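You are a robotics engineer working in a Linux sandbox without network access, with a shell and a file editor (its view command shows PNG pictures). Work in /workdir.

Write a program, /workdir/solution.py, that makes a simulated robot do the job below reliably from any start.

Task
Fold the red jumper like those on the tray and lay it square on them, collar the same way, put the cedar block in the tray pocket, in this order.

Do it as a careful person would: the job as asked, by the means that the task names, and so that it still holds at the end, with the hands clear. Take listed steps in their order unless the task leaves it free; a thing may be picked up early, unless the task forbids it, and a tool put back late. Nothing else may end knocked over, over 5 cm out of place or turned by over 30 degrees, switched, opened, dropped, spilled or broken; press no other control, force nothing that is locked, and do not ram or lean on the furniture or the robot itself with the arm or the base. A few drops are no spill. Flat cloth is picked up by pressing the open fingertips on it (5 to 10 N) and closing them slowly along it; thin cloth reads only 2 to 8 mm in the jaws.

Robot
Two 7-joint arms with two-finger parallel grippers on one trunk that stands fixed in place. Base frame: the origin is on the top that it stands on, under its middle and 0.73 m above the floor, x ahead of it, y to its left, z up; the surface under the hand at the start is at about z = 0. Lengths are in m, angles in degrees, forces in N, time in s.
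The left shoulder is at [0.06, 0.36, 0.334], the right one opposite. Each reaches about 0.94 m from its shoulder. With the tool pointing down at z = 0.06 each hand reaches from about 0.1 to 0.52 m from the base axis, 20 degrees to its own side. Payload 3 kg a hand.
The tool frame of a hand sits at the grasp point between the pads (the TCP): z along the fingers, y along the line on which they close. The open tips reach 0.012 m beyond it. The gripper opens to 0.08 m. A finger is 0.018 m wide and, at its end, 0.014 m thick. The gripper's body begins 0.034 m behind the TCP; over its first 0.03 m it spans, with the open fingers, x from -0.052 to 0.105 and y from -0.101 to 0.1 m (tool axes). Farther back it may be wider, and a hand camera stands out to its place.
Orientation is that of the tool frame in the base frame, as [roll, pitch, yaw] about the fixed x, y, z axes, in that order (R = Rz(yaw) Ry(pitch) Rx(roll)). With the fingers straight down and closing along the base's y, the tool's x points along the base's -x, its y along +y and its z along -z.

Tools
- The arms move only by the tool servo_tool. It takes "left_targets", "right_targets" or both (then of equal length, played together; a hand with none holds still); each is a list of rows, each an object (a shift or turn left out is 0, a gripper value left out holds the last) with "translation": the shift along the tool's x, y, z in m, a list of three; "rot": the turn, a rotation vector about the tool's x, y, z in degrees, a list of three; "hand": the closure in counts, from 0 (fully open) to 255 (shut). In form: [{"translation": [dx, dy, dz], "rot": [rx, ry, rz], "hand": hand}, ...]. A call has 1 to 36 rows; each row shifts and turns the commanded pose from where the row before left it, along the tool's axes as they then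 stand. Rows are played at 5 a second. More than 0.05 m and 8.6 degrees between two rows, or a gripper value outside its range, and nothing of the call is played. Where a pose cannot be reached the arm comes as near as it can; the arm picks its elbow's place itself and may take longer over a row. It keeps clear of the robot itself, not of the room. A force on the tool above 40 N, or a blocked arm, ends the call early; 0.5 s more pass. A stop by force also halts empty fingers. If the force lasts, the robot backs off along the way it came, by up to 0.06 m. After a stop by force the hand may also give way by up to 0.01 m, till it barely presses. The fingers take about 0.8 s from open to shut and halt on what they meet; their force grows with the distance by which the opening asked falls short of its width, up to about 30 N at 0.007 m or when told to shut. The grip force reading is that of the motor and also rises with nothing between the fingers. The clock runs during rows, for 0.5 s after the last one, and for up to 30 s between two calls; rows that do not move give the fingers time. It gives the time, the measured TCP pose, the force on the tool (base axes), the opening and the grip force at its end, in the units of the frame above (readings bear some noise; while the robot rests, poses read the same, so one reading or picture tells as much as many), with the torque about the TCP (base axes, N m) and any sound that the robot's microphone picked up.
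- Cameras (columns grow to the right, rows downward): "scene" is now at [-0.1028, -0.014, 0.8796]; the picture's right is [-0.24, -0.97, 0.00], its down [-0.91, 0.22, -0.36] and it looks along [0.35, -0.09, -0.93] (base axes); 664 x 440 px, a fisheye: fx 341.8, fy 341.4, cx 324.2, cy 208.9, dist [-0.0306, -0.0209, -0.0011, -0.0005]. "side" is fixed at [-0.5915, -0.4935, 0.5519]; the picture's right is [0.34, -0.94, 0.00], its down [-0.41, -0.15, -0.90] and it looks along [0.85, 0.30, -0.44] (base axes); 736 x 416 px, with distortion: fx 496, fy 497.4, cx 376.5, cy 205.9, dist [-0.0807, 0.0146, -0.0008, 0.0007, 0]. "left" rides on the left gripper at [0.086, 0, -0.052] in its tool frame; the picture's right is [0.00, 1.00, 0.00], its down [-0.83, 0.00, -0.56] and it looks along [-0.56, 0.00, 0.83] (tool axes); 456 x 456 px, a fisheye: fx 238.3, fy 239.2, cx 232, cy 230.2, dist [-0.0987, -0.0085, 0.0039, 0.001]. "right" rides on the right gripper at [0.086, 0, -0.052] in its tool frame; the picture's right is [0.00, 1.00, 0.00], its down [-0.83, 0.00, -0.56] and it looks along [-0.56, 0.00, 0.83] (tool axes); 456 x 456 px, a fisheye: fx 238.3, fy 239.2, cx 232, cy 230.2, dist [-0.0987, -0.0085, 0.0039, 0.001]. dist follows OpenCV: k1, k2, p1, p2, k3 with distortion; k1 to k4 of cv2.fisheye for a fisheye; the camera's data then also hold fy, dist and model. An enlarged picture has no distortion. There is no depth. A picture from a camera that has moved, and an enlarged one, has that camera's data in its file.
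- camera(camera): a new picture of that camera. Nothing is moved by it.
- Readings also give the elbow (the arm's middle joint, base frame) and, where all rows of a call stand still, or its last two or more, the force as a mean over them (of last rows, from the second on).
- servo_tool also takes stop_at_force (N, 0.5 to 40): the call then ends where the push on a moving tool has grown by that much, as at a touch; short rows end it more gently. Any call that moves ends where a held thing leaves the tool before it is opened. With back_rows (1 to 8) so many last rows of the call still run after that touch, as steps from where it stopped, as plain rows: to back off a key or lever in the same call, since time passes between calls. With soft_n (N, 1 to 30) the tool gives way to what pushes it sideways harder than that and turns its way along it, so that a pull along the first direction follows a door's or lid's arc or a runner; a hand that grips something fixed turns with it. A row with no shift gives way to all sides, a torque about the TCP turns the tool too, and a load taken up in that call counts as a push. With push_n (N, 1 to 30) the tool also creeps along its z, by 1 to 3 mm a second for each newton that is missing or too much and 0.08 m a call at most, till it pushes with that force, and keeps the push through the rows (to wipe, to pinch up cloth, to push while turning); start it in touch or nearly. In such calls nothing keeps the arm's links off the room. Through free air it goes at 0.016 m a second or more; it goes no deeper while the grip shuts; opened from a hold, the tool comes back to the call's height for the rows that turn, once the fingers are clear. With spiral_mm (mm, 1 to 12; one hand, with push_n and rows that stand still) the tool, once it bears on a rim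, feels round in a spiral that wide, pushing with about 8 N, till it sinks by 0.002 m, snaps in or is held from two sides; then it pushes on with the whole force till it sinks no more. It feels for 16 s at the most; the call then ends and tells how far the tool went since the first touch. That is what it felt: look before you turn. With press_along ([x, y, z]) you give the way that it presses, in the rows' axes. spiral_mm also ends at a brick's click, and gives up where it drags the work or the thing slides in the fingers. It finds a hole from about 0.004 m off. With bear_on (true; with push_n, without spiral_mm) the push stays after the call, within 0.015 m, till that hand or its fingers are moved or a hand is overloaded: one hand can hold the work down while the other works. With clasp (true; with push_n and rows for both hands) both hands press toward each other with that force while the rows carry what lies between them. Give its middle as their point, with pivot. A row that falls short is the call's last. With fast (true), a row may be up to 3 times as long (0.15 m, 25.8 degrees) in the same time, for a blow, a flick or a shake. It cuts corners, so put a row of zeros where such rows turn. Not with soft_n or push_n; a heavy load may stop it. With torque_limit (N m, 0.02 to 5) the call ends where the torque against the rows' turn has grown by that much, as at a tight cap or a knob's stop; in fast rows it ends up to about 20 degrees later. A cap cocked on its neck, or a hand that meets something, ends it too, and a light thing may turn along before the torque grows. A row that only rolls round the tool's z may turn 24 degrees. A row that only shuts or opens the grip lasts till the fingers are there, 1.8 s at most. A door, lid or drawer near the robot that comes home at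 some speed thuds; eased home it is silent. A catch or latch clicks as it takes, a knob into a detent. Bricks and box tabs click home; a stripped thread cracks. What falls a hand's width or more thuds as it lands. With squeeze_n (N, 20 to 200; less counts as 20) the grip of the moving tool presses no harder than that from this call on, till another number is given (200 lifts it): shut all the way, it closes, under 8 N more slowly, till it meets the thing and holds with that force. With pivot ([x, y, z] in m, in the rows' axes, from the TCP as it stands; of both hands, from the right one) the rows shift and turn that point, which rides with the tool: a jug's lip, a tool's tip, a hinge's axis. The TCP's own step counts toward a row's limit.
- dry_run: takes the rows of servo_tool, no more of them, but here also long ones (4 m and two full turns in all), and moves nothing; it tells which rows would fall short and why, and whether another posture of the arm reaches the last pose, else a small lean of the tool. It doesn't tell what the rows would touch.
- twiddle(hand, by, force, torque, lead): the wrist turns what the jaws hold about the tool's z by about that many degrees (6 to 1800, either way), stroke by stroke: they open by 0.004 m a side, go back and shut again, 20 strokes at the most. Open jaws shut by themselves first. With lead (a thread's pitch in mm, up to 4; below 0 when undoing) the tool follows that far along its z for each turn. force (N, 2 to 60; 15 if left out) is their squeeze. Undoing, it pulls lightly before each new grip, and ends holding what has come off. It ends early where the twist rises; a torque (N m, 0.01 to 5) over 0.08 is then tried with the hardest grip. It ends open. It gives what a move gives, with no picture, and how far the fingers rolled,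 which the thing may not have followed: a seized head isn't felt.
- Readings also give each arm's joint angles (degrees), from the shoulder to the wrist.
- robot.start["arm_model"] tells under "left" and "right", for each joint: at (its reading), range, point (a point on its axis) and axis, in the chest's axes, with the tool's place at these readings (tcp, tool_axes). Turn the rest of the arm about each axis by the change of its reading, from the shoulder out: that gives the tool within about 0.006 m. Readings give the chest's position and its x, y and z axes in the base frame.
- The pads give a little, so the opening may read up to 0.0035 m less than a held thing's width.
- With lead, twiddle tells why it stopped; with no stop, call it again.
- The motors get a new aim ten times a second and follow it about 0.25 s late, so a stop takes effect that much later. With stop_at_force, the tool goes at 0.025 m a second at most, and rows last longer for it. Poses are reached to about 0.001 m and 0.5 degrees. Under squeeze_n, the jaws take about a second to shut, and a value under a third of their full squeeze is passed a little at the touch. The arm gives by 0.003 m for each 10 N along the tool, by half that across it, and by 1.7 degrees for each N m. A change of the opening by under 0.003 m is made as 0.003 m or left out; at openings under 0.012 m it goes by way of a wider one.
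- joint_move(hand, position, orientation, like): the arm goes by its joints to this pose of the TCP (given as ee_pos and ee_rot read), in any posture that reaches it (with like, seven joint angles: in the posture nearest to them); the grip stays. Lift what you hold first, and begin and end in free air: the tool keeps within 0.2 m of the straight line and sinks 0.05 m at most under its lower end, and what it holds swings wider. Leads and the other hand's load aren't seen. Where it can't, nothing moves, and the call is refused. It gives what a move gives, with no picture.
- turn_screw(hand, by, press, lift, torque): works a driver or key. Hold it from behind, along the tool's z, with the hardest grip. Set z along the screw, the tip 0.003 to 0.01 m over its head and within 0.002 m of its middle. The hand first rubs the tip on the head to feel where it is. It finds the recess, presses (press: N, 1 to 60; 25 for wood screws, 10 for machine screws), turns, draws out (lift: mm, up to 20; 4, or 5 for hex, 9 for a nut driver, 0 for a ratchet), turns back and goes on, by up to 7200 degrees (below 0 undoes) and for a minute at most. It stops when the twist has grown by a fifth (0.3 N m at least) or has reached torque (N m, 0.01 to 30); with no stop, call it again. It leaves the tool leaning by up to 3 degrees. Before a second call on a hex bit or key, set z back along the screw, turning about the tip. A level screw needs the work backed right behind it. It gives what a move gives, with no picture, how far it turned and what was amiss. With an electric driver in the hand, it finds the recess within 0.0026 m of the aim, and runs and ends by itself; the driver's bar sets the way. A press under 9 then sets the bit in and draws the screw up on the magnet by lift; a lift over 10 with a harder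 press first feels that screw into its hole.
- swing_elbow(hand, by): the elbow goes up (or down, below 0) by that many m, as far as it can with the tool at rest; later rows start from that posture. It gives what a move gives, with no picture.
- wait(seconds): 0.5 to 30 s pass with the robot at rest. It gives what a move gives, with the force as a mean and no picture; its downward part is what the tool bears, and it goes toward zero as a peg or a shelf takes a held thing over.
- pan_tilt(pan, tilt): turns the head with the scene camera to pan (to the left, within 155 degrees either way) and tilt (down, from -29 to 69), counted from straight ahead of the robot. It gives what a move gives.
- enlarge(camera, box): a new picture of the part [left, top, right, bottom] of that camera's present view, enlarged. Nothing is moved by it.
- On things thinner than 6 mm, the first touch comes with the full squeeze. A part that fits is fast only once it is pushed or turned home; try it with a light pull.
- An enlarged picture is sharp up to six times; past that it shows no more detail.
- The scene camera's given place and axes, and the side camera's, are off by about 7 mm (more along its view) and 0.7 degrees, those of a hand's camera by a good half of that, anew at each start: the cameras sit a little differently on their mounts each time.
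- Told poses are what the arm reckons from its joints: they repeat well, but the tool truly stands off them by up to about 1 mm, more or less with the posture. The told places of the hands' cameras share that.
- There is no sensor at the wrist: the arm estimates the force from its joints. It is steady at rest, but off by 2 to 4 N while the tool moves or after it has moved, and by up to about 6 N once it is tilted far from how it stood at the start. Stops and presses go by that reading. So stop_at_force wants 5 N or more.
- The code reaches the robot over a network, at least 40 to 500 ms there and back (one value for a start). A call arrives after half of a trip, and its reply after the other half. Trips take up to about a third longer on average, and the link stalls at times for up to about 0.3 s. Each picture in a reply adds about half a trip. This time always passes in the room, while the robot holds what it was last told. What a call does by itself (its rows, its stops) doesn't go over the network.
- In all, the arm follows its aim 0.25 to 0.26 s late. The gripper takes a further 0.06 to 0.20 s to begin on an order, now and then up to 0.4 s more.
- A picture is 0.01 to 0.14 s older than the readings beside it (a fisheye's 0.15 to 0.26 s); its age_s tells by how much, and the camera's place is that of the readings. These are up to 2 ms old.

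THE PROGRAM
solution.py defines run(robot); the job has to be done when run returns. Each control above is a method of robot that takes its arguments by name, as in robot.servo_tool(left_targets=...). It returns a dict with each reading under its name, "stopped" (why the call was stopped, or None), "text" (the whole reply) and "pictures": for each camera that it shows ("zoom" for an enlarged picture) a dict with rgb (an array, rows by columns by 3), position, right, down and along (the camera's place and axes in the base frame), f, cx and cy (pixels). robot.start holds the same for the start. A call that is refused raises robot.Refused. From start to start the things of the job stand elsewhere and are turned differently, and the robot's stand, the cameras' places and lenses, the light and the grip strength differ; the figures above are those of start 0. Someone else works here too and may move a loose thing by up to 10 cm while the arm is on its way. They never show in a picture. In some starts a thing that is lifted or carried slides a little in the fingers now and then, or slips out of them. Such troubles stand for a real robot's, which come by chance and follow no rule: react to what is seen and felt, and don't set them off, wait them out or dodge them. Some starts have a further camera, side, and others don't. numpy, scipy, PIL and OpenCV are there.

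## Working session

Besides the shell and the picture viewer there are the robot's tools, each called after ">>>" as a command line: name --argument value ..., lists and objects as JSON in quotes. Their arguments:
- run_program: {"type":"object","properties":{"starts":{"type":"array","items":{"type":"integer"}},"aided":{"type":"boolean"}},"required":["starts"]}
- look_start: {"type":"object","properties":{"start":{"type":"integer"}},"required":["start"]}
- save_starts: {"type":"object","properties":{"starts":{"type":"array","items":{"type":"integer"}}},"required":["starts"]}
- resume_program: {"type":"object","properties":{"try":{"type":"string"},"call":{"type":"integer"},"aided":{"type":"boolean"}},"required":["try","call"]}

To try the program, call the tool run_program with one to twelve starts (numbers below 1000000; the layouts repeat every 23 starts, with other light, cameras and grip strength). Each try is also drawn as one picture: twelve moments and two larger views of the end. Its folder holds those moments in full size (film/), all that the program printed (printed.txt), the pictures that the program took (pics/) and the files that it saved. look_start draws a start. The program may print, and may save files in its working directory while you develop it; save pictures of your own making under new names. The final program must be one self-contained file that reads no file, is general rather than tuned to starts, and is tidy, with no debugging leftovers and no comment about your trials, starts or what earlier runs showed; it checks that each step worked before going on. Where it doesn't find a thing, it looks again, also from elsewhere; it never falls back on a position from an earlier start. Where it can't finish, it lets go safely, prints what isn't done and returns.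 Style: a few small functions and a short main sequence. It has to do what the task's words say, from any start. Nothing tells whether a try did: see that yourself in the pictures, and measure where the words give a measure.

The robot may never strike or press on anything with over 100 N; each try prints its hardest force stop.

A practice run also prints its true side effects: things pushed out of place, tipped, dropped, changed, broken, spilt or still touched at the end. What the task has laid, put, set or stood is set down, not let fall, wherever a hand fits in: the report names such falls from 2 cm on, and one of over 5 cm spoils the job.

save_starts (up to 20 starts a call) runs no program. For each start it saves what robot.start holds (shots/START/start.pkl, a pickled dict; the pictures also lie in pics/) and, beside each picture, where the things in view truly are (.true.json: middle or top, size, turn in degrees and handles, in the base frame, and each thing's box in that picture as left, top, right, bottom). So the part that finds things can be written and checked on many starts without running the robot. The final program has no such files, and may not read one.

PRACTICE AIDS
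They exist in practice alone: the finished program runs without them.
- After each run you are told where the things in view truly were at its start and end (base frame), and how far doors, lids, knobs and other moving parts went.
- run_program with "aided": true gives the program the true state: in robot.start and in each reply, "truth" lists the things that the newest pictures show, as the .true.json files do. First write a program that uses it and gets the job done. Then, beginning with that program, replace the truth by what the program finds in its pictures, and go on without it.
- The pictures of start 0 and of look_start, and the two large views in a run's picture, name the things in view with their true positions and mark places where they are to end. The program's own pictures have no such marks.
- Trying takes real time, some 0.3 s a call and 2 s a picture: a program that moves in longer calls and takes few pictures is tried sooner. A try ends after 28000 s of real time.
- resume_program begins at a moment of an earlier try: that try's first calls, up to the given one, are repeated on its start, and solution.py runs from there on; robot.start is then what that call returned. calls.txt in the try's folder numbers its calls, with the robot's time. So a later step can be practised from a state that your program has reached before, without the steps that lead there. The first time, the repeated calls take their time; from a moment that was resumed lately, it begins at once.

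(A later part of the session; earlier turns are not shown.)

```bash
cd /workdir; cat fin/c_job.py
```

```text
def pinch(b, spots, width, floor=0.0, rows=6):
    """Press the open fingertips on the cloth and close them along it."""
    for hand, p in spots.items():
        b.go(hand, p + 0.09 * UP)
    if DRY:  #dbg
        b.move({h: [p + UP * (0.07 if p[1] > 0.45 and p[0] < 0.42 else 0.01)] for h, p in spots.items()}, opening=width)  #dbg
        return b.fingers(list(spots), 0)  #dbg
    for again in (0, 1):
        b.move({h: [p] for h, p in spots.items()}, opening=width)
        b.play({h: [{"translation": [0, 0, 0]}] * (rows + 3 * again) for h in spots}, push_n=7)
        bare = {h: b.at(h)[2] < floor + 0.0138 - 0.0008 * again for h in spots}
        closing = [{"hand": counts(width * part)} for part in (0.6, 0.3, 0)]
        if not b.play({h: [{"translation": [0, 0, -0.003 * bare[h]]}] + closing for h in spots}):
            b.fingers(list(spots), 0)
        spots = {h: p for h, p in spots.items() if not b.has_cloth(h)}
        if not spots:
            return
        log('MISSED', list(spots))  #dbg
        b.move({h: [p + 0.03 * UP] for h, p in spots.items()}, opening=width)
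    raise Trouble("the fingers didn't catch the cloth")


def pair(b, middle, z, half, side, liked=(0, 0), yaws=None):
    """Poses of both hands at either side of a place, with one lean that is in reach of both."""
    leans = np.mgrid[-55:56:2.5, -40:41:2.5].reshape(2, -1).T
    if DRY: z = max(z, 0.09)  #dbg
    yaws = yaws or {h: heading(side) - 180 * (h == NEAR) for h in HANDS}
    poses = {h: pose(middle + SIDE[h] * half * side, z, yaws[h], -10 * SIDE[h] * side) for h in HANDS}
    cost = np.linalg.norm(leans - liked, axis=1) + 1e4 * sum(b.strain(h, p, leans + p[4:]) for h, p in poses.items())
    return {h: p + np.r_[0, 0, 0, 0, leans[np.argmin(cost)]] for h, p in poses.items()}


def hanging_place(table):
    return np.array([min(0.44, table.edge - 0.06), np.clip(table.rim + 0.18, 0.2, 0.33)])


def take_end(b, near, way=None):
    """Pinch an end of the jumper with the near hand, and tell by how much the hand is turned from the sleeve's way."""
    def find(pic):
        cloth = Cloth(pic, 0.005)
        return cloth.cuff(way or (0, 1)) if way or np.ptp(cloth.points[:, 1]) > 0.45 else cloth.tip()
    b.tag = 'heap'  #dbg
    (first, _), (xy, inward) = [search(b, NEAR, near, find, 0.45, yaw) for yaw in (-90, 90)]
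    log('end', first, xy, inward, b.truth()['own_corners'][:2, :2].ravel() if b.truth() else '')  #dbg
    if np.linalg.norm(first - xy) < 0.03:
        xy = (first + xy) / 2
    floor = PILE_TOP * (b.ground(xy) == PILE_TOP)
    pinch(b, {NEAR: b.stance(NEAR, xy, floor + 0.019, inward)}, 0.045, floor)
    return b.aim[NEAR][3] - inward


def trail(b, table, yaw):
    """Hang the jumper up and lower it sideways, so that its lowest end trails on the table; tells where that end is."""
    (x, y), here = hanging_place(table), b.aim[NEAR]
    first = np.clip(here[3], -130, 140)
    b.go(FAR, HOME[FAR])
    b.move({NEAR: [pose(0.8 * here[:2] + 0.2 * np.array([x, 0.52]), max(here[2], 0.25), first),
                   pose((x + 0.04, 0.52), 0.62, (yaw + first) / 2), pose((x, y - 0.02), HANG_HEIGHT, yaw)]}, rest=3)
    b.shot('hangscene', [x, y, 0.35], 0.3)  #dbg
    if b.truth(): log('hang yaw', yaw, 'neck off', wrap(heading(b.truth()['neck'][:2] - b.at(NEAR)[:2]) - (-10 if table.ahead > 0 else 190)), 'length', HANG_HEIGHT - b.truth()['own_corners'][:2, 2].min(), 'held', b.truth()['own_corners'][:2, 2].argmax())  #dbg
    b.move({NEAR: [pose((x + 0.02, y + 0.41), 0.42, yaw)]}, speed=0.2)
    b.go(FAR, view((x - 0.02, y - 0.08), 0.3, 90, 5))
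    b.tag = 'trail'  #dbg
    if DRY: return np.array([x, y - 0.03]), 90  #dbg
    expect(b.has_cloth(NEAR), "the jumper slipped out")
    return Cloth(b.snap(FAR), 0.008).cuff((0, -1))


def take_both_cuffs(b, table, yaw):
    """If the jumper hangs short, the near hand takes its lowest end instead; twice, so that its front stays outward."""
    x, y = hanging_place(table)
    for swaps in range(5):
        xy, inward = trail(b, table, yaw)
        log('cuff', xy, 'beyond', xy[1] - y, inward)  #dbg
        if xy[1] < y + 0.1 and swaps % 2 == 0:
            return pinch(b, {FAR: b.stance(FAR, xy, 0.019, inward, [0])}, 0.05)
        b.move({NEAR: [pose((x - 0.15, y + 0.42), 0.06, yaw)]})
        b.let_go([NEAR])
        take_end(b, xy, (0, -1))
    raise Trouble("no cuff was found")


def spread(b, table):
    """Stretch the jumper between its cuffs and lay it down doubled; the near hand keeps its hold."""
    (x, y), yaw = hanging_place(table), b.aim[NEAR][3]
    middle = max(table.rim + 0.2, 0.38 if table.ahead > 0 else 0.2)
    first, last = (0.24, table.edge - 0.08) if table.ahead > 0 else (table.edge + 0.08, table.edge - 0.24)

    def both(part, z, half, lean=0):
        xy = {h: np.array([first + part * (last - first), middle + SIDE[h] * half]) for h in HANDS}
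        if DRY: z = max(z, 0.09)  #dbg
        return {h: pose(xy[h], max(z, table.ground(xy[h]) + 0.04), yaw if h == NEAR else 90, (lean, 10 * (h == FAR))) for h in HANDS}
    b.move({NEAR: [pose((x, y + 0.41), 0.42, yaw), pose((x - 0.02, middle + 0.31), 0.4, yaw)],
            FAR: [pose((x, y - 0.1), 0.25, 90, (0, 15)), pose((x - 0.02, middle - 0.31), 0.4, 90, (0, 20))]})
    b.together(both(0, 0.34, 0.315))
    b.tr()  #dbg
    b.feel(both(0, 0.34, 0.385), 0.015)
    half = (b.at(NEAR)[1] - b.at(FAR)[1]) / 2 - 0.006
    log('taut', half); b.tr(); b.shot('T', [first, middle, 0.22])  #dbg
    if DRY: half = 0.35  #dbg
    else:  #dbg
      \expect(all(map(b.has_cloth, HANDS)), "a cuff slipped out")
    lean = 30 * (table.ahead > 0)
    b.together(both(0.07, 0.25, half), both(0.7, 0.105, half, 0.6 * lean), both(1, 0.045, half, lean), speed=0.15)
    b.tr()  #dbg
    down, pile = both(0.87, 0.025, half - 0.008), table.pile()
    if table.on_pile(down[FAR][:2], 0.05):
        down[FAR][:3] = (*pile.at(*np.clip(pile.of(down[FAR][:2]), -0.045, 0.045)), PILE_TOP + 0.04)
    b.together({h: p - 0.015 * UP for h, p in down.items()}, speed=0.12)
    b.let_go([FAR], 0.035)
    return Frame((last - 0.04 * table.ahead, middle), (-table.ahead, 0))


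def lay_out(b, table):
    """Get the jumper to lie flat and doubled, sleeves out, with its lower half on top."""
    yaw = (95 if table.ahead > 0 else -103) + take_end(b, (0.25, 0.6))
    if WRONG: yaw += 180  #dbg
    for turn in (0, 180, 40, 220, -40, 140):
        try:
            take_both_cuffs(b, table, np.clip(wrap(yaw + turn + 19) - 19, -130, 92))
            f = spread(b, table)
            b.go(FAR, view(f.at(-0.13, 0.09), 0.34, 90, 0))
            b.tag = 'Tlay'  #dbg
            if DRY: b.let_go([NEAR], 0.035); return f, 0.2, 0.25  #dbg
            cloth = Cloth(b.snap(FAR))
            f, lengths, hem = cloth.body(f)
            creases = cloth.creases(f, 0.1, lengths.min() - 0.04)
            log('Tlay', f.origin, 'turn', f.turn, 'lengths', lengths, 'hem', hem, 'creases', float(creases), 'neck', f.of(b.truth()['neck'][:2]) if b.truth() else ''); b.shot('Tzoom', [*f.at(0, 0.1), 0], 0.17, FAR)  #dbg
            expect(lengths.min() > 0.175 and np.ptp(lengths) < 0.012 and 0.235 < hem < 0.285, "the jumper didn't lie flat")
            if b.truth(): expect(b.truth()['neck'][2] < 0.0028, 'neck on top (truth)')  #dbg
            b.let_go([NEAR], 0.035)
            return f, lengths.mean(), hem
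        except Trouble as trouble:
            log('TROUBLE', traceback.format_exc()[-300:])  #dbg
            if not b.has_cloth(NEAR):
                raise
            print(f"Hanging the jumper up again: {trouble}")
            if b.width(FAR) < 0.02:
                b.let_go([FAR])
    raise Trouble("the jumper wouldn't lie flat")


def level_hem(b, f, length, hem):
    """Lift the hem and lay it just short of the collar, so that the body is folded in half."""
    half = hem / 2 - 0.017
    spots = {NEAR: b.stance(NEAR, f.at(half, length - 0.012), 0.019, f.turn - 90, (0, 180)),
             FAR: b.stance(FAR, f.at(-half, length - 0.012), 0.019, f.turn + 90, [0])}
    spots[FAR][4:] = 12 * toward(spots[FAR][3])
    b.go(FAR, spots[FAR] + 0.09 * UP)
    pinch(b, spots, 0.044)

    def both(v, z):
        return pair(b, b.inside(f.at(0, v)), z, half + 0.002, f.side, yaws={h: spots[h][3] for h in HANDS})
    b.together(both(0.11, 0.14), both(0.03, 0.19), both(-0.02, 0.205), both(-0.06, 0.145), speed=0.13)
    b.tr(); b.shot('open', [*f.at(0, 0.07), 0], 0.22)  #dbg
    b.together(both(0.025, 0.125), both(0.085, 0.07), both(0.108, 0.026), speed=0.13)
    b.let_go(HANDS)
    b.tag = 'hem'  #dbg
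    if DRY: search(b, NEAR, f.at(0, 0.06), Cloth); return Frame(f.at(0, -0.03), f.along), 0.17, None  #dbg
    cloth = search(b, NEAR, f.at(0, 0.06), Cloth)
    f, lengths, hem = cloth.body(f)
    log('hem', f.origin, 'turn', f.turn, 'lengths', lengths, 'hem', hem, 'creases', float(cloth.creases(f, 0.09, 0.12)), 'neck', f.of(b.truth()['neck'][:2]) if b.truth() else '', 'caps', f.of(b.truth()['own_corners'][2:, :2]).ravel() if b.truth() else '')  #dbg
    expect(0.14 < lengths.mean() < 0.195 and np.ptp(lengths) < 0.02, "the body isn't folded in half")
    return f, lengths.mean(), cloth


def fold_sleeve(b, table, f, cloth, s):
    """Draw a sleeve across the body, which turns that side in with it, and leave its cuff beside the collar."""
    if DRY: xy, inward, floor = (table.pile().at(0.03, 0.04), 90, PILE_TOP) if s < 0 and table.ahead < 0 else (f.at(s * 0.33, 0.03), -90 * s, 0)  #dbg
    else:  #dbg
      \(xy, inward), floor = Cloth(cloth.pic, PILE_TOP + 0.008).cuff(s * f.side), PILE_TOP
      \if not table.on_pile(xy, 0.015):
      \    (xy, inward), floor = Cloth(cloth.pic, 0.008).cuff(s * f.side), 0.0
    hand, other = (FAR, NEAR) if s < 0 and table.ahead < 0 else (NEAR, FAR)
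    log('cuff', hand, xy, f.of(xy), inward, floor)  #dbg
    b.go(other, HOME[other])
    liked = inward + wrap((90 if s < 0 else -90 * table.ahead) - inward + 90) // 180 * 180
    pinch(b, {hand: b.stance(hand, xy, floor + 0.019, wrap(liked), [0])}, 0.05, floor)
    if b.truth(): b.tr()  #dbg
    yaw = b.aim[hand][3]
    turn = np.clip(yaw + 120 * s * table.ahead, *((-180, 85) if hand == NEAR else (-40, 250))) - yaw

    def at(u, v, z, part):
        xy = b.inside(f.at(s * u, v))
        cramped = (xy[1] > 0.1 and xy[0] < 0.3) * min(1, z / 0.15 + 0.7 * (v < 0))
        if DRY: z = max(z, 0.09)  #dbg
        p = b.eased(hand, pose(xy, z, yaw + part * turn, (cramped * (-35 if hand == FAR else -50), 0)))
        p[:3] -= 0.012 * rotation(p)[:, 2]
        return p
    b.move({hand: [at(0.26, -0.015, 0.13, 0.25), at(0.1, -0.025, 0.205, 0.55), at(-0.065, -0.03, 0.18, 0.7)]}, speed=0.15)
    b.tr(); b.shot('peel', [*f.at(0, 0.07), 0], 0.22)  #dbg
    b.move({hand: [at(-0.095, 0.03, 0.11, 0.8), at(-0.08, 0.1, 0.06, 1), at(-0.06, 0.135, 0.022, 1)]}, speed=0.12)
    b.tr()  #dbg
    if not DRY:  #dbg
      \expect(b.has_cloth(hand), "a cuff slipped out")
    b.let_go([hand])


def lay_on_pile(b, table, f, length):
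    """Take the bundle by its collar end with both hands and turn it over onto the pile."""
    b.tag = 'two'  #dbg
    cloth = search(b, NEAR, f.at(0, 0.09), lambda pic: Cloth(pic, 0.012))
    if DRY: sides, top = np.array([-0.09, 0.09]), 0.175  #dbg
    else:  #dbg
      \u, v = f.of(cloth.points).T
      \sides = span(u[(v > 0.07) & (v < 0.12)])
      \top = min(np.mean([span(v[np.abs(u - at) < 0.015])[1] for at in (-0.06, 0.06)]), length + 0.008)
      \log('package', top, sides, np.ptp(sides), 'ends', span(u[v < 0.04]), span(u[v > 0.12]), 'v', span(v))  #dbg
    half, bite = 0.07, 0.07
    bite = (0.07, 0.055)[K % 2]  #dbg
    free = top + 0.003 - bite
    spots = {h: b.stance(h, f.at(sides.mean() + SIDE[h] * half, free + bite / 2), 0.028, f.turn - 90 * SIDE[h], [0]) for h in HANDS}
    for h in HANDS:
        spots[h][4:] += -10 * SIDE[h] * f.side - 8 * f.along
    pinch(b, spots, bite, rows=10)
    b.together(*[pair(b, f.at(sides.mean(), free + v), z, half, f.side) for v, z in ((0.005, 0.1), (-0.035, 0.2), (-0.015, 0.27))], speed=0.13)
    b.tr(); b.shot('carry', camera='side')  #dbg
    pile = table.pile()

    def at(v, z, lean):
        xy = pile.at(0, v)
        return pair(b, xy, PILE_TOP + z, half, pile.side, -pile.along * max(lean, min((0.22 - xy[0]) * 400, 45)))
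    end = free - top / 2 + 0.003
    b.together(at(0.04 * table.ahead - 0.04, 0.21, 15), at(-0.095, free + 0.04, 25), speed=0.15, rest=2)
    b.tr(); b.shot('over', camera='side'); b.shot('overscene', [*pile.origin, 0.1], 0.17)  #dbg
    b.together(at(-0.095, free + 0.008, 25), at(-0.06, free, 25), at(end - 0.025, 0.072, 25), at(end, 0.043, 25), speed=0.1)
    b.tr(); b.shot('down', camera='side')  #dbg
    b.fingers(HANDS, 0.035)
    b.shot('opened', camera='side')  #dbg
    b.together(at(end + 0.01, 0.052, 20), at(end + 0.07, 0.05, 10), at(end + 0.08, 0.14, 10), speed=0.1)
    b.move({h: [pose((0.36, pile.origin[1] + 0.2 * SIDE[h]), 0.26, -70 * SIDE[h])] for h in HANDS})


def check_pile(b, table):
    """See that the jumper has the pile's size and lies square on it."""
    b.tag = 'final'  #dbg
    table.tray, cloth = search(b, FAR, (max(table.pile().origin[0], 0.25), table.pile().origin[1]), lambda pic: (find_tray(pic), Cloth(pic, PILE_TOP + 0.012)))
    edges = np.array([span(c) for c in table.pile().of(cloth.points).T])
    off = edges - np.outer(table.size / 2, (-1, 1))
    fill = len(cloth.points) * CELL ** 2 / np.ptp(edges, axis=1).prod()
    log('FINAL size', np.ptp(edges, axis=1), 'pile', table.size, 'off', off.ravel(), 'fill', fill, 'truth', table.pile().of(b.truth()['corners'][:, :2]).ravel() if b.truth() else ''); b.shot('finalzoom', [*table.pile().origin, 0.07], 0.14, FAR); b.shot('end', camera='side')  #dbg


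def put_jumper(b, table):
    f, length, hem = lay_out(b, table)
    f, length, cloth = level_hem(b, f, length, hem)
    for s in (-1, 1):
        fold_sleeve(b, table, f, cloth, s)
    lay_on_pile(b, table, f, length)
    check_pile(b, table)


def grip_block(b, hand, p, width, shift=0.0):
    """Lower the open fingers round the block, after a last look at it from close by."""
    b.move({hand: [p + 0.09 * UP]}, opening=0.08)
    b.tag = 'block'  #dbg
    xy, _ = find_block(b.snap(hand))
    if b.truth('cedar block'): log('block true', b.truth('cedar block')['centre'], b.truth('cedar block')['yaw'])  #dbg
    expect(np.linalg.norm(xy - p[:2]) < 0.025, "the block isn't where it was")
    for aside in (0, 0.006, -0.006):
        p[:2] = xy + aside * toward(p[3] + 90)
        b.move({hand: [p + 0.024 * UP]})
        if b.feel({hand: p}):
            b.fingers([hand], 0)
            return expect(width - 0.014 < b.width(hand) < width + 0.004, "the fingers missed the block")
        b.move({hand: [b.aim[hand] + 0.015 * UP]})
    raise Trouble("the fingers landed on the block")


def set_block(b, hand, p, height):
    """Carry the block over to a pose at this height, lower it till it stands, and let go."""
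    b.move({hand: [b.aim[hand] + (height - b.aim[hand][2]) * UP, p + (height - p[2]) * UP, p + 0.035 * UP]}, speed=0.18)
    expect(b.width(hand) > 0.015, "the block slipped out")
    b.feel({hand: p - 0.002 * UP})
    expect(b.at(hand)[2] < p[2] + 0.006, "the block didn't come down all the way")
    b.let_go([hand], min(b.width(hand) + 0.025, 0.08))


def shift_block(b, near, spot, hands):
    """Take the block by its sides, with whichever hand gets at it, and set it down at a spot."""
    b.tag = 'blockview'  #dbg
    xy, angle = search(b, FAR, near, find_block)
    for hand in hands:
        other = FAR if hand == NEAR else NEAR
        b.go(other, HOME[other])
        b.go(hand, pose((0.3, max(xy[1], -0.3)), 0.22, -70 * SIDE[hand]))
        yaws = sorted((angle + turn + flip for turn in (0, 25, -25) for flip in (-180, 0, 180)), key=lambda y: abs(y - b.aim[hand][3]) + 4 * abs(wrap(2 * (y - angle))))
        for yaw, lean in [(y, lean) for y in yaws if abs(y - b.aim[hand][3]) < 135 for lean in (0, -20, -35)]:
            p = pose(xy, 0.018, yaw, lean * toward(yaw))
            log('try', hand, p.round(2))  #dbg
            if b.reaches(hand, [p + 0.16 * UP, p]):
                b.move({hand: [p + 0.16 * UP]})
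                grip_block(b, hand, p, BLOCK[1])
                p = b.measured(hand)
                yaw = -70 * SIDE[hand]
                lean = Rot.from_euler("z", yaw - p[3], degrees=True).apply([*p[4:], 0])
                return set_block(b, hand, pose(spot, p[2], yaw, lean), 0.1)
    raise Trouble("no hand gets at the block")


def pocket_block(b, table, spot):
    """Take the block by its ends and set it down in the tray's pocket."""
    b.tag = 'blockview'  #dbg
    yaw = heading(table.tray.along)
    yaw -= 360 * (yaw > 90)
    xy, angle = search(b, NEAR, spot, find_block, 0.25)
    p = pose(xy, 0.018, yaw + (angle - yaw) % 180 - 90)
    b.go(NEAR, p + 0.09 * UP)
    grip_block(b, NEAR, p, BLOCK[0])
    b.move({NEAR: [b.aim[NEAR] + 0.1 * UP]})
    for u in (0, 0.04, -0.04):
        q = pose(table.tray.at(u, 0), 0.018 + POCKET_FLOOR, yaw)
        if b.reaches(NEAR, [q + 0.14 * UP, q]):
            return set_block(b, NEAR, q, 0.16)
    raise Trouble("the pocket is out of reach")


def face_jumper(b):
    """Turn to the side that the jumper lies on; the side that the hands start on is searched first."""
    side = 1 if b.at(NEAR)[1] + b.at(FAR)[1] > 0 else -1
    b.tag = 'side'  #dbg
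    try:
        b.face(side)
        search(b, NEAR, (0.3, 0.6), Cloth)
    except Trouble:
        b.face(-side)
        search(b, NEAR, (0.3, 0.6), Cloth)


def attempt(b, times, step, *arguments):
    for left in reversed(range(times)):
        try:
            return step(b, *arguments)
        except Trouble as trouble:
            log('TROUBLE', traceback.format_exc()[-400:])  #dbg
            for hand in HANDS:
                if b.aim[hand][2] < 0.15:
                    b.let_go([hand], 0.06)
            if not left:
                raise


def run(robot):
    b = Arms(robot)
    try:
        face_jumper(b)
        b.call('pan_tilt', pan=b.mirror[1] * 35, tilt=60); b.shot('scene'); b.tag = 'tray'  #dbg
        table, (block, _) = search(b, FAR, (0.27, 0), lambda pic: (Table(pic), find_block(pic)))
        log('table', table.edge, 'rim', table.rim, 'pile', table.pile().origin, table.pile().along, table.size)  #dbg
        b.wall, b.ground = table.edge + 0.008 if table.edge > 0.55 else np.inf, table.ground
        b.easing = False
        if block[0] > 0.12:
            park = np.array([min(table.edge - 0.06, 0.42), -0.38])
            attempt(b, 3, shift_block, (0.3, 0.08), park, [FAR])
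            block = park
        b.easing = True
        if JUMPER:  #dbg
          \attempt(b, 1, put_jumper, table)
        spot = np.array([min(table.edge - 0.08, 0.42), table.rim + 0.15])
        if not BLOCKS: return  #dbg
        b.easing = False
        attempt(b, 3, shift_block, (max(block[0], 0.25), block[1] / 2), spot, [NEAR, FAR] if block[1] > 0 else [FAR])
        attempt(b, 2, pocket_block, table, spot)
        b.tag = 'pocket'; search(b, FAR, (0.27, 0), Table if not JUMPER else find_tray)  #dbg
    except Trouble as trouble:
        log('GAVE UP', traceback.format_exc()[-600:]); b.shot('end', camera='side'); b.shot('end')  #dbg
        print(f"Not done: {trouble}")
```

```bash
cd /workdir; ls runs | tail -15; for s in 5 9 10; do echo "=== $s"; cut -c1-260 runs/022_start$s/log.txt | tail -75; done
```

```text
021_start0
021_start13
021_start21
022_start0
022_start1
022_start10
022_start13
022_start2
022_start21
022_start26
022_start4
022_start5
022_start7
022_start8
022_start9
=== 5
[8] joint_move real 2 sim 11.4  
    near [0.36 0.64 0.24] [0. 0. 0.] F [0.8, -0.2, 0.7] w 0.08 q [-44, -16, 1, 151, 0, 45, -43] elb [0.05 0.35 0.66] 
[9] joint_move real 4 sim 14.6  
    far [0.27  0.063 0.342] [ 90.  -0. -20.] F [2.0, 0.2, -0.2] w 0.08 q [56, -2, 11, 117, -7, 83, -21] elb [ 0.09 -0.29  0.65] 
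    T [[0.093, 0.595, 0.003], [0.217, 0.742, 0.003], [0.131, 0.729, 0.035], [0.097, 0.638, 0.001]] [0.189, 0.656, 0.004] 0.19 0.07
block [-0.009  0.188] -82 0.086
table 0.622 rim 0.146 pile [0.202 0.023] [0.998 0.06 ] [0.179 0.186]
[11] joint_move real 2 sim 18.3  
    far [0.25  0.157 0.342] [ 90.  -0. -20.] F [2.2, 0.7, -0.8] w 0.08 q [87, 12, -17, 99, -3, 88, -19] elb [ 0.09 -0.22  0.63] 
    T [[0.093, 0.595, 0.003], [0.217, 0.742, 0.003], [0.131, 0.729, 0.035], [0.097, 0.638, 0.001]] [0.189, 0.656, 0.004] 0.19 0.07
block [-0.006  0.183] -82 0.092
[13] joint_move real 4 sim 24.1  
    far [ 0.4  -0.28  0.24] [70.  0.  0.] F [0.5, -0.6, 0.2] w 0.08 q [-23, -34, 39, 160, 27, 51, -78] elb [-0.03 -0.26  0.63] 
[14] joint_move real 2 sim 26.2  
    near [0.3   0.183 0.22 ] [-70.  -5.   4.] F [1.2, -1.2, -0.1] w 0.08 q [-4, -43, 45, 165, 33, 59, -59] elb [-0.11  0.29  0.61] ELBOWBACK
try near [ -0.01   0.18   0.02 -82.     0.    -0.  ]
[15] dry_run real 0 sim None  ['right hand would fall short: row 3, 4, 5, 6, 7, 8, 9, 10, 11, 12 (row 3: joint 2, 4 at its end (1 is at the shoulder); short by 0.03 m and 1.0 degrees; no clear posture reaches the last pose from here; it does with the tool turn
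try near [ -0.01   0.18   0.02 -82.    -2.78  19.81]
[16] dry_run real 0 sim None  ['right hand would fall short: row 5, 6, 7, 8, 9, 10, 12 (row 5: joint 2, 4 at its end (1 is at the shoulder); short by 0.045 m and 3.0 degrees; another posture of the arm reaches the last pose)']
try near [ -0.01   0.18   0.02 -82.    -4.87  34.66]
[17] dry_run real 1 sim None  ["right hand would fall short: row 12 (row 12: the arm would meet the robot's body; short by 0.008 m and 0.0 degrees; no clear posture reaches the last pose from here; it does with the tool turned by [-9.0, 10.0, -6.0] degrees abo
try near [ -0.01   0.18   0.02 -57.     0.    -0.  ]
[18] dry_run real 0 sim None  ['right hand would fall short: row 3, 4, 5, 6, 7, 8, 9, 10, 11, 12 (row 3: joint 2, 4 at its end (1 is at the shoulder); short by 0.03 m and 1.0 degrees; no clear posture reaches the last pose from here; it does with the tool turn
try near [ -0.01   0.18   0.02 -57.   -10.89  16.77]
[19] dry_run real 0 sim None  ["right hand would fall short: row 4, 5, 6, 7, 8, 9 (row 4: the arm would meet the robot's body; short by 0.01 m and 1.0 degrees; another posture of the arm reaches the last pose)"]
try near [ -0.01   0.18   0.02 -57.   -19.06  29.35]
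[20] dry_run real 1 sim None  ['every row is in reach']
[21] servo_tool real 2 sim 29.3  
    near [-0.006  0.184  0.18 ] [-57. -19.  29.] F [2.5, 0.0, -0.7] w 0.08 q [36, -60, 64, 170, 54, 100, -10] elb [-0.19  0.45  0.52] ELBOWBACK
[22] servo_tool real 2 sim 30.5  
    near [-0.006  0.183  0.108] [-57. -19.  29.] F [1.5, -0.6, 1.1] w 0.08 q [27, -50, 83, 170, 65, 86, -13] elb [-0.19  0.4   0.54] ELBOWBACK
    T [[0.093, 0.595, 0.003], [0.217, 0.742, 0.003], [0.131, 0.729, 0.035], [0.097, 0.638, 0.001]] [0.189, 0.656, 0.004] 0.19 0.07
block [-0.004  0.181] -82 0.076
block true [0.004 0.183 0.011] -82.0
[24] servo_tool real 2 sim 33.4  
    near [-0.003  0.181  0.042] [-57. -19.  29.] F [1.8, -0.3, 1.5] w 0.08 q [1, -28, 109, 168, 66, 60, -15] elb [-0.11  0.28  0.6 ] ELBOWBACK
[25] servo_tool real 2 sim 35.6  
    near [-0.004  0.181  0.018] [-57. -19.  29.] F [1.4, -0.4, 1.5] w 0.08 q [-21, -23, 130, 166, 65, 50, -15] elb [-0.08  0.24  0.6 ] ELBOWBACK
[26] servo_tool real 3 sim 37.6  
    near [-0.004  0.181  0.018] [-57. -19.  29.] F [2.3, 0.4, 1.9] w 0.0317 q [-21, -23, 130, 166, 64, 50, -14] elb [-0.08  0.24  0.6 ] ELBOWBACK
[27] servo_tool real 3 sim 40.0  ['right hand out of reach, approached as far as the arm can: row 3 (row 3: joint 3, 4 at its end (1 is at the shoulder); short by 0.019 m and 0.0 degrees)']
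    near [-0.004  0.18   0.08 ] [-70. -12.  33.] F [0.8, -0.4, -1.3] w 0.0317 q [-68, 6, 163, 174, 28, 44, 13] elb [0.07 0.31 0.66] 
SHORT 0.441
TROUBLE ^^^^^^^^^^^^^^^^^^^^^^^^^^^^^^
  File "solution.py", line 298, in move
    self.check(ways)
    ~~~~~~~~~~^^^^^^
  File "solution.py", line 250, in check
    expect(short < 0.04, self.now["stopped"] or "a hand fell short")
    ~~~~~~^^^^^^^^^^^^^^^^^^^^^^^^^^^^^^^^^^^^^^^^^^^^^^^^^^^^^^^^^^
  File "solution.py", line 48, in expect
    raise Trouble(otherwise)
<run_path>.Trouble: a hand fell short

[28] servo_tool real 1 sim 41.2  
    near [-0.004  0.18   0.08 ] [-57. -19.  29.] F [0.8, -0.4, -1.1] w 0.0598 q [-68, 6, 163, 174, 28, 44, 13] elb [0.07 0.31 0.66] 
[29] servo_tool real 1 sim 42.1  ['right hand out of reach, approached as far as the arm can: row 1 (row 1: joint 3, 4 at its end (1 is at the shoulder); short by 0.034 m and 0.0 degrees)']
    near [-0.004  0.177  0.092] [-57. -19.  29.] F [1.4, -1.1, -1.5] w 0.0598 q [-69, 10, 163, 174, 25, 47, 16] elb [0.07 0.33 0.66] 
SHORT 0.079
GAVE UP , in attempt
    b.let_go([hand], 0.06)
    ~~~~~~~~^^^^^^^^^^^^^^
  File "solution.py", line 314, in let_go
    self.move({h: [self.aim[h] + 0.09 * UP] for h in hands})
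    ~~~~~~~~~^^^^^^^^^^^^^^^^^^^^^^^^^^^^^^^^^^^^^^^^^^^^^^^
  File "solution.py", line 298, in move
    self.check(ways)
    ~~~~~~~~~~^^^^^^
  File "solution.py", line 250, in check
    expect(short < 0.04, self.now["stopped"] or "a hand fell short")
    ~~~~~~^^^^^^^^^^^^^^^^^^^^^^^^^^^^^^^^^^^^^^^^^^^^^^^^^^^^^^^^^^
  File "solution.py", line 48, in expect
    raise Trouble(otherwise)
<run_path>.Trouble: a hand fell short

=== 9
    T [[0.169, 0.578, 0.003], [0.24, 0.756, 0.003], [0.163, 0.717, 0.035], [0.159, 0.62, 0.001]] [0.241, 0.666, 0.004] 0.19 0.07
block [0.084 0.179] 34 0.094
[81] joint_move real 4 sim 109.3  
    far [ 0.4  -0.28  0.24] [70.  0.  0.] F [0.1, 0.5, 2.3] w 0.0602 q [-23, -34, 38, 160, 27, 51, -77] elb [-0.03 -0.26  0.63] 
[82] joint_move real 2 sim 111.6  
    near [0.3   0.179 0.22 ] [-70.  -4.   3.] F [0.7, 0.5, 0.3] w 0.06 q [-4, -43, 46, 165, 34, 59, -59] elb [-0.11  0.29  0.61] ELBOWBACK
try near [   0.08    0.18    0.02 -146.     -0.     -0.  ]
[83] dry_run real 1 sim None  ['right hand would fall short: row 6, 7, 8, 9, 10, 11, 12, 13, 14, 15, 16 (row 6: joint 2, 4 at its end (1 is at the shoulder); short by 0.021 m and 7.0 degrees; no clear posture reaches the last pose from here; it does with the t
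try near [   0.08    0.18    0.02 -146.     16.58   11.18]
[84] dry_run real 1 sim None  ['right hand would fall short: row 5, 6, 7, 8, 13 (row 5: joint 2, 4 at its end (1 is at the shoulder); short by 0.007 m and 2.0 degrees; another posture of the arm reaches the last pose)']
try near [   0.08    0.18    0.02 -146.     29.02   19.57]
[85] dry_run real 1 sim None  ['right hand would fall short: row 6, 7 (row 6: joint 2, 4 at its end (1 is at the shoulder); short by 0.019 m and 7.0 degrees; another posture of the arm reaches the last pose)']
try near [ 0.08  0.18  0.02 34.    0.    0.  ]
[86] dry_run real 1 sim None  ['right hand would fall short: row 7, 8, 9, 10, 11, 12, 13, 14, 15, 16, 17, 18, 19 (row 7: joint 2, 4 at its end (1 is at the shoulder); short by 0.009 m and 4.0 degrees; no clear posture reaches the last pose from here; it does w
try near [  0.08   0.18   0.02  34.   -16.58 -11.18]
[87] dry_run real 1 sim None  ['right hand would fall short: row 8, 9, 10, 11, 12, 13, 14, 15, 16, 17 (row 8: joint 2, 4 at its end (1 is at the shoulder); short by 0.008 m and 3.0 degrees; no clear posture reaches the last pose from here; it does with the too
try near [  0.08   0.18   0.02  34.   -29.02 -19.57]
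[88] dry_run real 1 sim None  ['right hand would fall short: row 9, 10, 11, 12, 13, 14, 15 (row 9: joint 2, 4 at its end (1 is at the shoulder); short by 0.012 m and 5.0 degrees; no clear posture reaches the last pose from here)']
try near [   0.08    0.18    0.02 -121.     -0.     -0.  ]
[89] dry_run real 1 sim None  ['right hand would fall short: row 4, 5, 6, 7, 8, 9, 10, 11, 12 (row 4: joint 2, 4 at its end (1 is at the shoulder); short by 0.027 m and 6.0 degrees; another posture of the arm reaches the last pose)']
try near [   0.08    0.18    0.02 -121.     10.3    17.14]
[90] dry_run real 1 sim None  ['right hand would fall short: row 5, 6, 9 (row 5: joint 2, 4 at its end (1 is at the shoulder); short by 0.01 m and 2.0 degrees; another posture of the arm reaches the last pose)']
try near [   0.08    0.18    0.02 -121.     18.03   30.  ]
[91] dry_run real 0 sim None  ['every row is in reach']
[92] servo_tool real 2 sim 116.8  
    near [0.085 0.179 0.179] [-121.   18.   30.] F [0.6, 1.7, -0.3] w 0.06 q [37, -76, 79, 169, 44, 90, -70] elb [-0.23  0.48  0.43] ELBOWBACK
[93] servo_tool real 2 sim 118.2  
    near [0.084 0.179 0.107] [-121.   18.   30.] F [-0.1, 0.9, 1.6] w 0.08 q [32, -70, 96, 169, 57, 80, -68] elb [-0.24  0.45  0.43] ELBOWBACK
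    T [[0.169, 0.578, 0.003], [0.24, 0.756, 0.003], [0.163, 0.717, 0.035], [0.159, 0.62, 0.001]] [0.241, 0.666, 0.004] 0.19 0.07
block [0.092 0.167] 34 0.094
block true [0.091 0.17  0.011] -147.0
[95] servo_tool real 2 sim 121.5  
    near [0.092 0.166 0.042] [-121.   18.   30.] F [-0.2, 1.0, 1.4] w 0.08 q [19, -70, 112, 164, 69, 72, -71] elb [-0.26  0.39  0.41] ELBOWBACK
[96] servo_tool real 1 sim 123.2 stopped in row 5 (right hand): the force on the tool changed by as much as was asked; the commanded pose now l 
    near [0.092 0.168 0.029] [-121.   18.   30.] F [-0.2, 0.6, 1.3] w 0.08 q [17, -70, 115, 163, 71, 70, -72] elb [-0.26  0.38  0.41] ELBOWBACK
[97] servo_tool real 2 sim 124.4  
    near [0.092 0.167 0.043] [-121.   18.   30.] F [0.3, 0.2, -0.4] w 0.08 q [19, -69, 112, 164, 68, 71, -71] elb [-0.25  0.39  0.42] ELBOWBACK
[98] servo_tool real 1 sim 125.5  
    near [0.097 0.164 0.042] [-121.   18.   30.] F [-1.4, 0.6, 1.3] w 0.08 q [18, -69, 112, 164, 68, 71, -72] elb [-0.25  0.38  0.42] ELBOWBACK
[99] servo_tool real 1 sim 127.1 stopped in row 4 (right hand): the force on the tool changed by as much as was asked; the commanded pose now l 
    near [0.098 0.164 0.031] [-121.   18.   30.] F [-0.5, -0.3, 1.6] w 0.08 q [16, -69, 115, 163, 70, 69, -72] elb [-0.26  0.37  0.41] ELBOWBACK
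[100] servo_tool real 1 sim 128.3  
    near [0.097 0.164 0.046] [-121.   18.   30.] F [-0.1, -0.2, -0.9] w 0.08 q [18, -69, 111, 164, 67, 70, -72] elb [-0.25  0.38  0.42] ELBOWBACK
[101] servo_tool real 1 sim 129.5  
    near [0.086 0.17  0.042] [-121.   18.   30.] F [0.5, -0.1, 1.3] w 0.08 q [20, -68, 112, 164, 68, 71, -70] elb [-0.25  0.39  0.43] ELBOWBACK
[102] servo_tool real 2 sim 132.2 stopped in row 5 (right hand): the force on the tool changed by as much as was asked; the commanded pose now l 
    near [0.087 0.17  0.026] [-121.   18.   30.] F [-0.7, 0.7, -0.1] w 0.08 q [0, -39, 120, 166, 47, 43, -54] elb [-0.17  0.29  0.55] ELBOWBACK
[103] servo_tool real 2 sim 133.3  
    near [0.087 0.17  0.041] [-121.   18.   30.] F [-0.7, 0.1, -1.2] w 0.08 q [6, -38, 113, 168, 44, 45, -53] elb [-0.17  0.31  0.56] ELBOWBACK
TROUBLE Traceback (most recent call last):
  File "solution.py", line 823, in attempt
    return step(b, *arguments)
  File "solution.py", line 783, in shift_block
    grip_block(b, hand, p, BLOCK[1])
    ~~~~~~~~~~^^^^^^^^^^^^^^^^^^^^^^
  File "solution.py", line 757, in grip_block
    raise Trouble("the fingers landed on the block")
<run_path>.Trouble: the fingers landed on the block

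[104] servo_tool real 1 sim 134.5  
    near [0.087 0.17  0.041] [-121.   18.   30.] F [-0.6, 0.1, -1.2] w 0.06 q [6, -38, 114, 168, 44, 45, -53] elb [-0.17  0.31  0.56] ELBOWBACK
[105] servo_tool real 1 sim 135.9  
    near [0.087 0.17  0.131] [-121.   18.   30.] F [0.0, 0.2, -1.8] w 0.06 q [35, -48, 80, 171, 35, 66, -54] elb [-0.17  0.42  0.56] ELBOWBACK
GAVE UP ion.py", line 852, in run
    attempt(b, 3, shift_block, (max(block[0], 0.25), block[1] / 2), spot, [NEAR, FAR] if block[1] > 0 else [FAR])
    ~~~~~~~^^^^^^^^^^^^^^^^^^^^^^^^^^^^^^^^^^^^^^^^^^^^^^^^^^^^^^^^^^^^^^^^^^^^^^^^^^^^^^^^^^^^^^^^^^^^^^^^^^^^^^
  File "solution.py", line 823, in attempt
    return step(b, *arguments)
  File "solution.py", line 783, in shift_block
    grip_block(b, hand, p, BLOCK[1])
    ~~~~~~~~~~^^^^^^^^^^^^^^^^^^^^^^
  File "solution.py", line 757, in grip_block
    raise Trouble("the fingers landed on the block")
<run_path>.Trouble: the fingers landed on the block

=== 10
[14] joint_move real 2 sim 28.6  
    near [0.3   0.136 0.219] [-70.   0.   0.] F [0.7, 0.8, 1.4] w 0.08 q [6, -37, 42, 165, 32, 49, -50] elb [-0.08  0.32  0.62] ELBOWBACK
try near [   0.03    0.14    0.02 -130.     -0.     -0.  ]
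[15] dry_run real 0 sim None  ['right hand would fall short: row 5, 6, 7, 9, 10, 11, 12, 13 (row 5: joint 2, 4 at its end (1 is at the shoulder); short by 0.007 m and 1.0 degrees; another posture of the arm reaches the last pose)']
try near [   0.03    0.14    0.02 -130.     12.86   15.32]
[16] dry_run real 0 sim None  ['every row is in reach']
[17] servo_tool real 2 sim 31.8  
    near [0.028 0.136 0.179] [-130.   13.   15.] F [-0.6, 1.8, 0.9] w 0.08 q [47, -72, 74, 169, 51, 82, -69] elb [-0.2   0.52  0.45] ELBOWBACK
[18] servo_tool real 2 sim 33.1  
    near [0.027 0.135 0.108] [-130.   13.   15.] F [-0.9, 1.1, 1.7] w 0.08 q [41, -65, 90, 169, 65, 72, -69] elb [-0.21  0.49  0.46] ELBOWBACK
    T [[0.058, 0.552, 0.003], [0.228, 0.642, 0.003], [0.143, 0.661, 0.035], [0.078, 0.59, 0.001]] [0.17, 0.572, 0.004] 0.19 0.07
block [0.033 0.133] 46 0.096
block true [0.033 0.135 0.011] -132.0
[20] servo_tool real 1 sim 35.8  
    near [0.033 0.133 0.042] [-130.   13.   15.] F [-0.5, 2.4, 2.1] w 0.08 q [29, -63, 109, 166, 79, 63, -74] elb [-0.24  0.43  0.45] ELBOWBACK
[21] servo_tool real 1 sim 37.7  
    near [0.033 0.133 0.018] [-130.   13.   15.] F [-0.9, 1.6, 1.7] w 0.08 q [25, -64, 115, 164, 83, 61, -76] elb [-0.24  0.42  0.44] ELBOWBACK
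[22] servo_tool real 2 sim 39.2  
    near [0.033 0.133 0.018] [-130.   13.   15.] F [-0.9, 1.5, 1.9] w 0.0314 q [25, -64, 115, 164, 83, 61, -76] elb [-0.24  0.42  0.44] ELBOWBACK
[23] servo_tool real 5 sim 43.7  
    near [0.421 0.198 0.053] [-70.  -7.  19.] F [-0.4, 0.4, 1.4] w 0.0314 q [-70, -59, 110, 141, 59, 55, -80] elb [0.04 0.07 0.47] 
[24] servo_tool real 3 sim 46.2  
    near [0.42  0.198 0.018] [-70.  -7.  19.] F [-0.4, 1.0, 5.1] w 0.0314 q [-74, -61, 117, 140, 63, 52, -80] elb [0.05 0.06 0.46] 
[25] servo_tool real 1 sim 47.4  
    near [0.42  0.197 0.016] [-70.  -7.  19.] F [0.3, 0.3, 2.1] w 0.0564 q [-75, -61, 117, 139, 63, 52, -80] elb [0.05 0.06 0.46] 
[26] servo_tool real 1 sim 48.7  
    near [0.419 0.198 0.107] [-70.  -7.  19.] F [0.5, 1.3, 0.2] w 0.0564 q [-64, -56, 100, 143, 52, 60, -78] elb [0.02 0.08 0.5 ] 
[27] joint_move real 3 sim 52.4  
    near [0.437 0.198 0.2  ] [0. 0. 0.] F [0.2, 1.6, 1.6] w 0.0564 q [22, -11, 1, 153, 1, 38, 23] elb [0.08 0.35 0.66] 
[28] servo_tool real 1 sim 54.0  
    near [0.483 0.198 0.172] [  0. -20.  -0.] F [1.2, -0.2, -0.7] w 0.0564 q [20, 8, -1, 132, 8, 60, 14] elb [0.18 0.32 0.64] 
    T [[0.058, 0.552, 0.003], [0.228, 0.642, 0.003], [0.143, 0.661, 0.035], [0.078, 0.59, 0.001]] [0.17, 0.572, 0.004] 0.19 0.07
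block [0.423 0.199] -70 0.094
[30] servo_tool real 2 sim 56.9  
    near [0.436 0.198 0.2  ] [0. 0. 0.] F [0.4, 1.0, 0.8] w 0.0564 q [22, -11, 2, 153, 0, 38, 24] elb [0.08 0.35 0.66] 
[31] joint_move real 3 sim 61.6  
    near [0.424 0.199 0.108] [-160.    0.    0.] F [0.4, 2.0, 1.2] w 0.0564 q [28, 3, -4, 157, 1, 21, -137] elb [0.15 0.32 0.65] 
[32] servo_tool real 1 sim 62.8  
    near [0.424 0.199 0.108] [-160.    0.    0.] F [0.1, 1.3, 0.8] w 0.08 q [28, 3, -4, 157, 1, 21, -136] elb [0.15 0.32 0.65] 
    T [[0.058, 0.552, 0.003], [0.228, 0.642, 0.003], [0.143, 0.661, 0.035], [0.078, 0.59, 0.001]] [0.17, 0.572, 0.004] 0.19 0.07
block [0.411 0.193] -66 0.09
block true [0.419 0.199 0.011] -70.0
[34] servo_tool real 2 sim 65.8  
    near [0.411 0.194 0.042] [-160.    0.    0.] F [0.4, 1.3, 1.8] w 0.08 q [23, 15, 2, 156, -2, 8, -133] elb [0.21 0.29 0.62] 
[35] servo_tool real 1 sim 68.0  
    near [0.412 0.193 0.019] [-160.    0.    0.] F [-0.2, 2.3, 1.7] w 0.08 q [25, 20, 0, 155, -4, 5, -132] elb [0.23 0.28 0.6 ] 
[36] servo_tool real 3 sim 69.8  
    near [0.412 0.193 0.019] [-160.    0.    0.] F [-0.1, 2.2, 1.9] w 0.0692 q [25, 20, 0, 155, -4, 5, -132] elb [0.23 0.28 0.6 ] 
[37] servo_tool real 2 sim 71.4  
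    near [0.411 0.193 0.119] [-160.    0.    0.] F [-1.0, 0.5, -0.4] w 0.0692 q [22, 0, 3, 158, -1, 22, -134] elb [0.13 0.32 0.65] 
[38] dry_run real 1 sim None  ['right hand would fall short: row 8 (row 8: the arm would meet the other arm; short by 0.032 m and 4.0 degrees; another posture of the arm reaches the last pose)']
[39] dry_run real 0 sim None  ['every row is in reach']
[40] servo_tool real 4 sim 75.6  
    near [ 0.382 -0.109  0.059] [-207.    0.    0.] F [-0.5, 0.4, 1.3] w 0.0692 q [41, 31, 13, 122, -14, 28, -142] elb [0.22 0.19 0.56] 
[41] servo_tool real 4 sim 78.6 stopped in row 9 (right hand): the force on the tool changed by as much as was asked; the commanded pose now l 
    near [ 0.383 -0.109  0.025] [-207.    0.    0.] F [-0.6, 1.1, 2.2] w 0.0692 q [43, 35, 12, 120, -16, 25, -140] elb [0.23 0.18 0.54] 
[42] servo_tool real 1 sim 79.7  
    near [ 0.383 -0.109  0.025] [-207.    0.    0.] F [-0.2, 0.5, 1.7] w 0.08 q [42, 35, 12, 121, -16, 25, -140] elb [0.23 0.18 0.55] 
[43] servo_tool real 1 sim 81.1  
    near [ 0.383 -0.109  0.114] [-207.    0.    0.] F [0.4, 2.2, 0.5] w 0.08 q [38, 24, 17, 123, -12, 35, -142] elb [0.2  0.22 0.59] 
[44] joint_move real 3 sim 83.2 stopped (right hand): the force on the tool passed its limit at 40 N (the readings are from after the stop); t ['stopped (right hand): the force on the tool passed its limit at 40 N (the readings are from after the stop); the co
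    near [0.555 0.246 0.18 ] [0. 0. 0.] F [-1.2, 1.4, 0.7] w 0.08 q [4, 7, 9, 135, -7, 39, -100] elb [0.18 0.34 0.64] 
SHORT 0.444
GAVE UP  NEAR else NEAR])
    ~~~~^^^^^^^^^^^^^^^^^^^^^^^^^^^^^^^^^^^^^^^^^^^^^^^^^^^^^^^^^^^^^^^^^^^^
  File "solution.py", line 241, in go
    self.check([hand])
    ~~~~~~~~~~^^^^^^^^
  File "solution.py", line 250, in check
    expect(short < 0.04, self.now["stopped"] or "a hand fell short")
    ~~~~~~^^^^^^^^^^^^^^^^^^^^^^^^^^^^^^^^^^^^^^^^^^^^^^^^^^^^^^^^^^
  File "solution.py", line 48, in expect
    raise Trouble(otherwise)
<run_path>.Trouble: stopped (right hand): the force on the tool passed its limit at 40 N (the readings are from after the stop); the commanded pose is now the measured one
```

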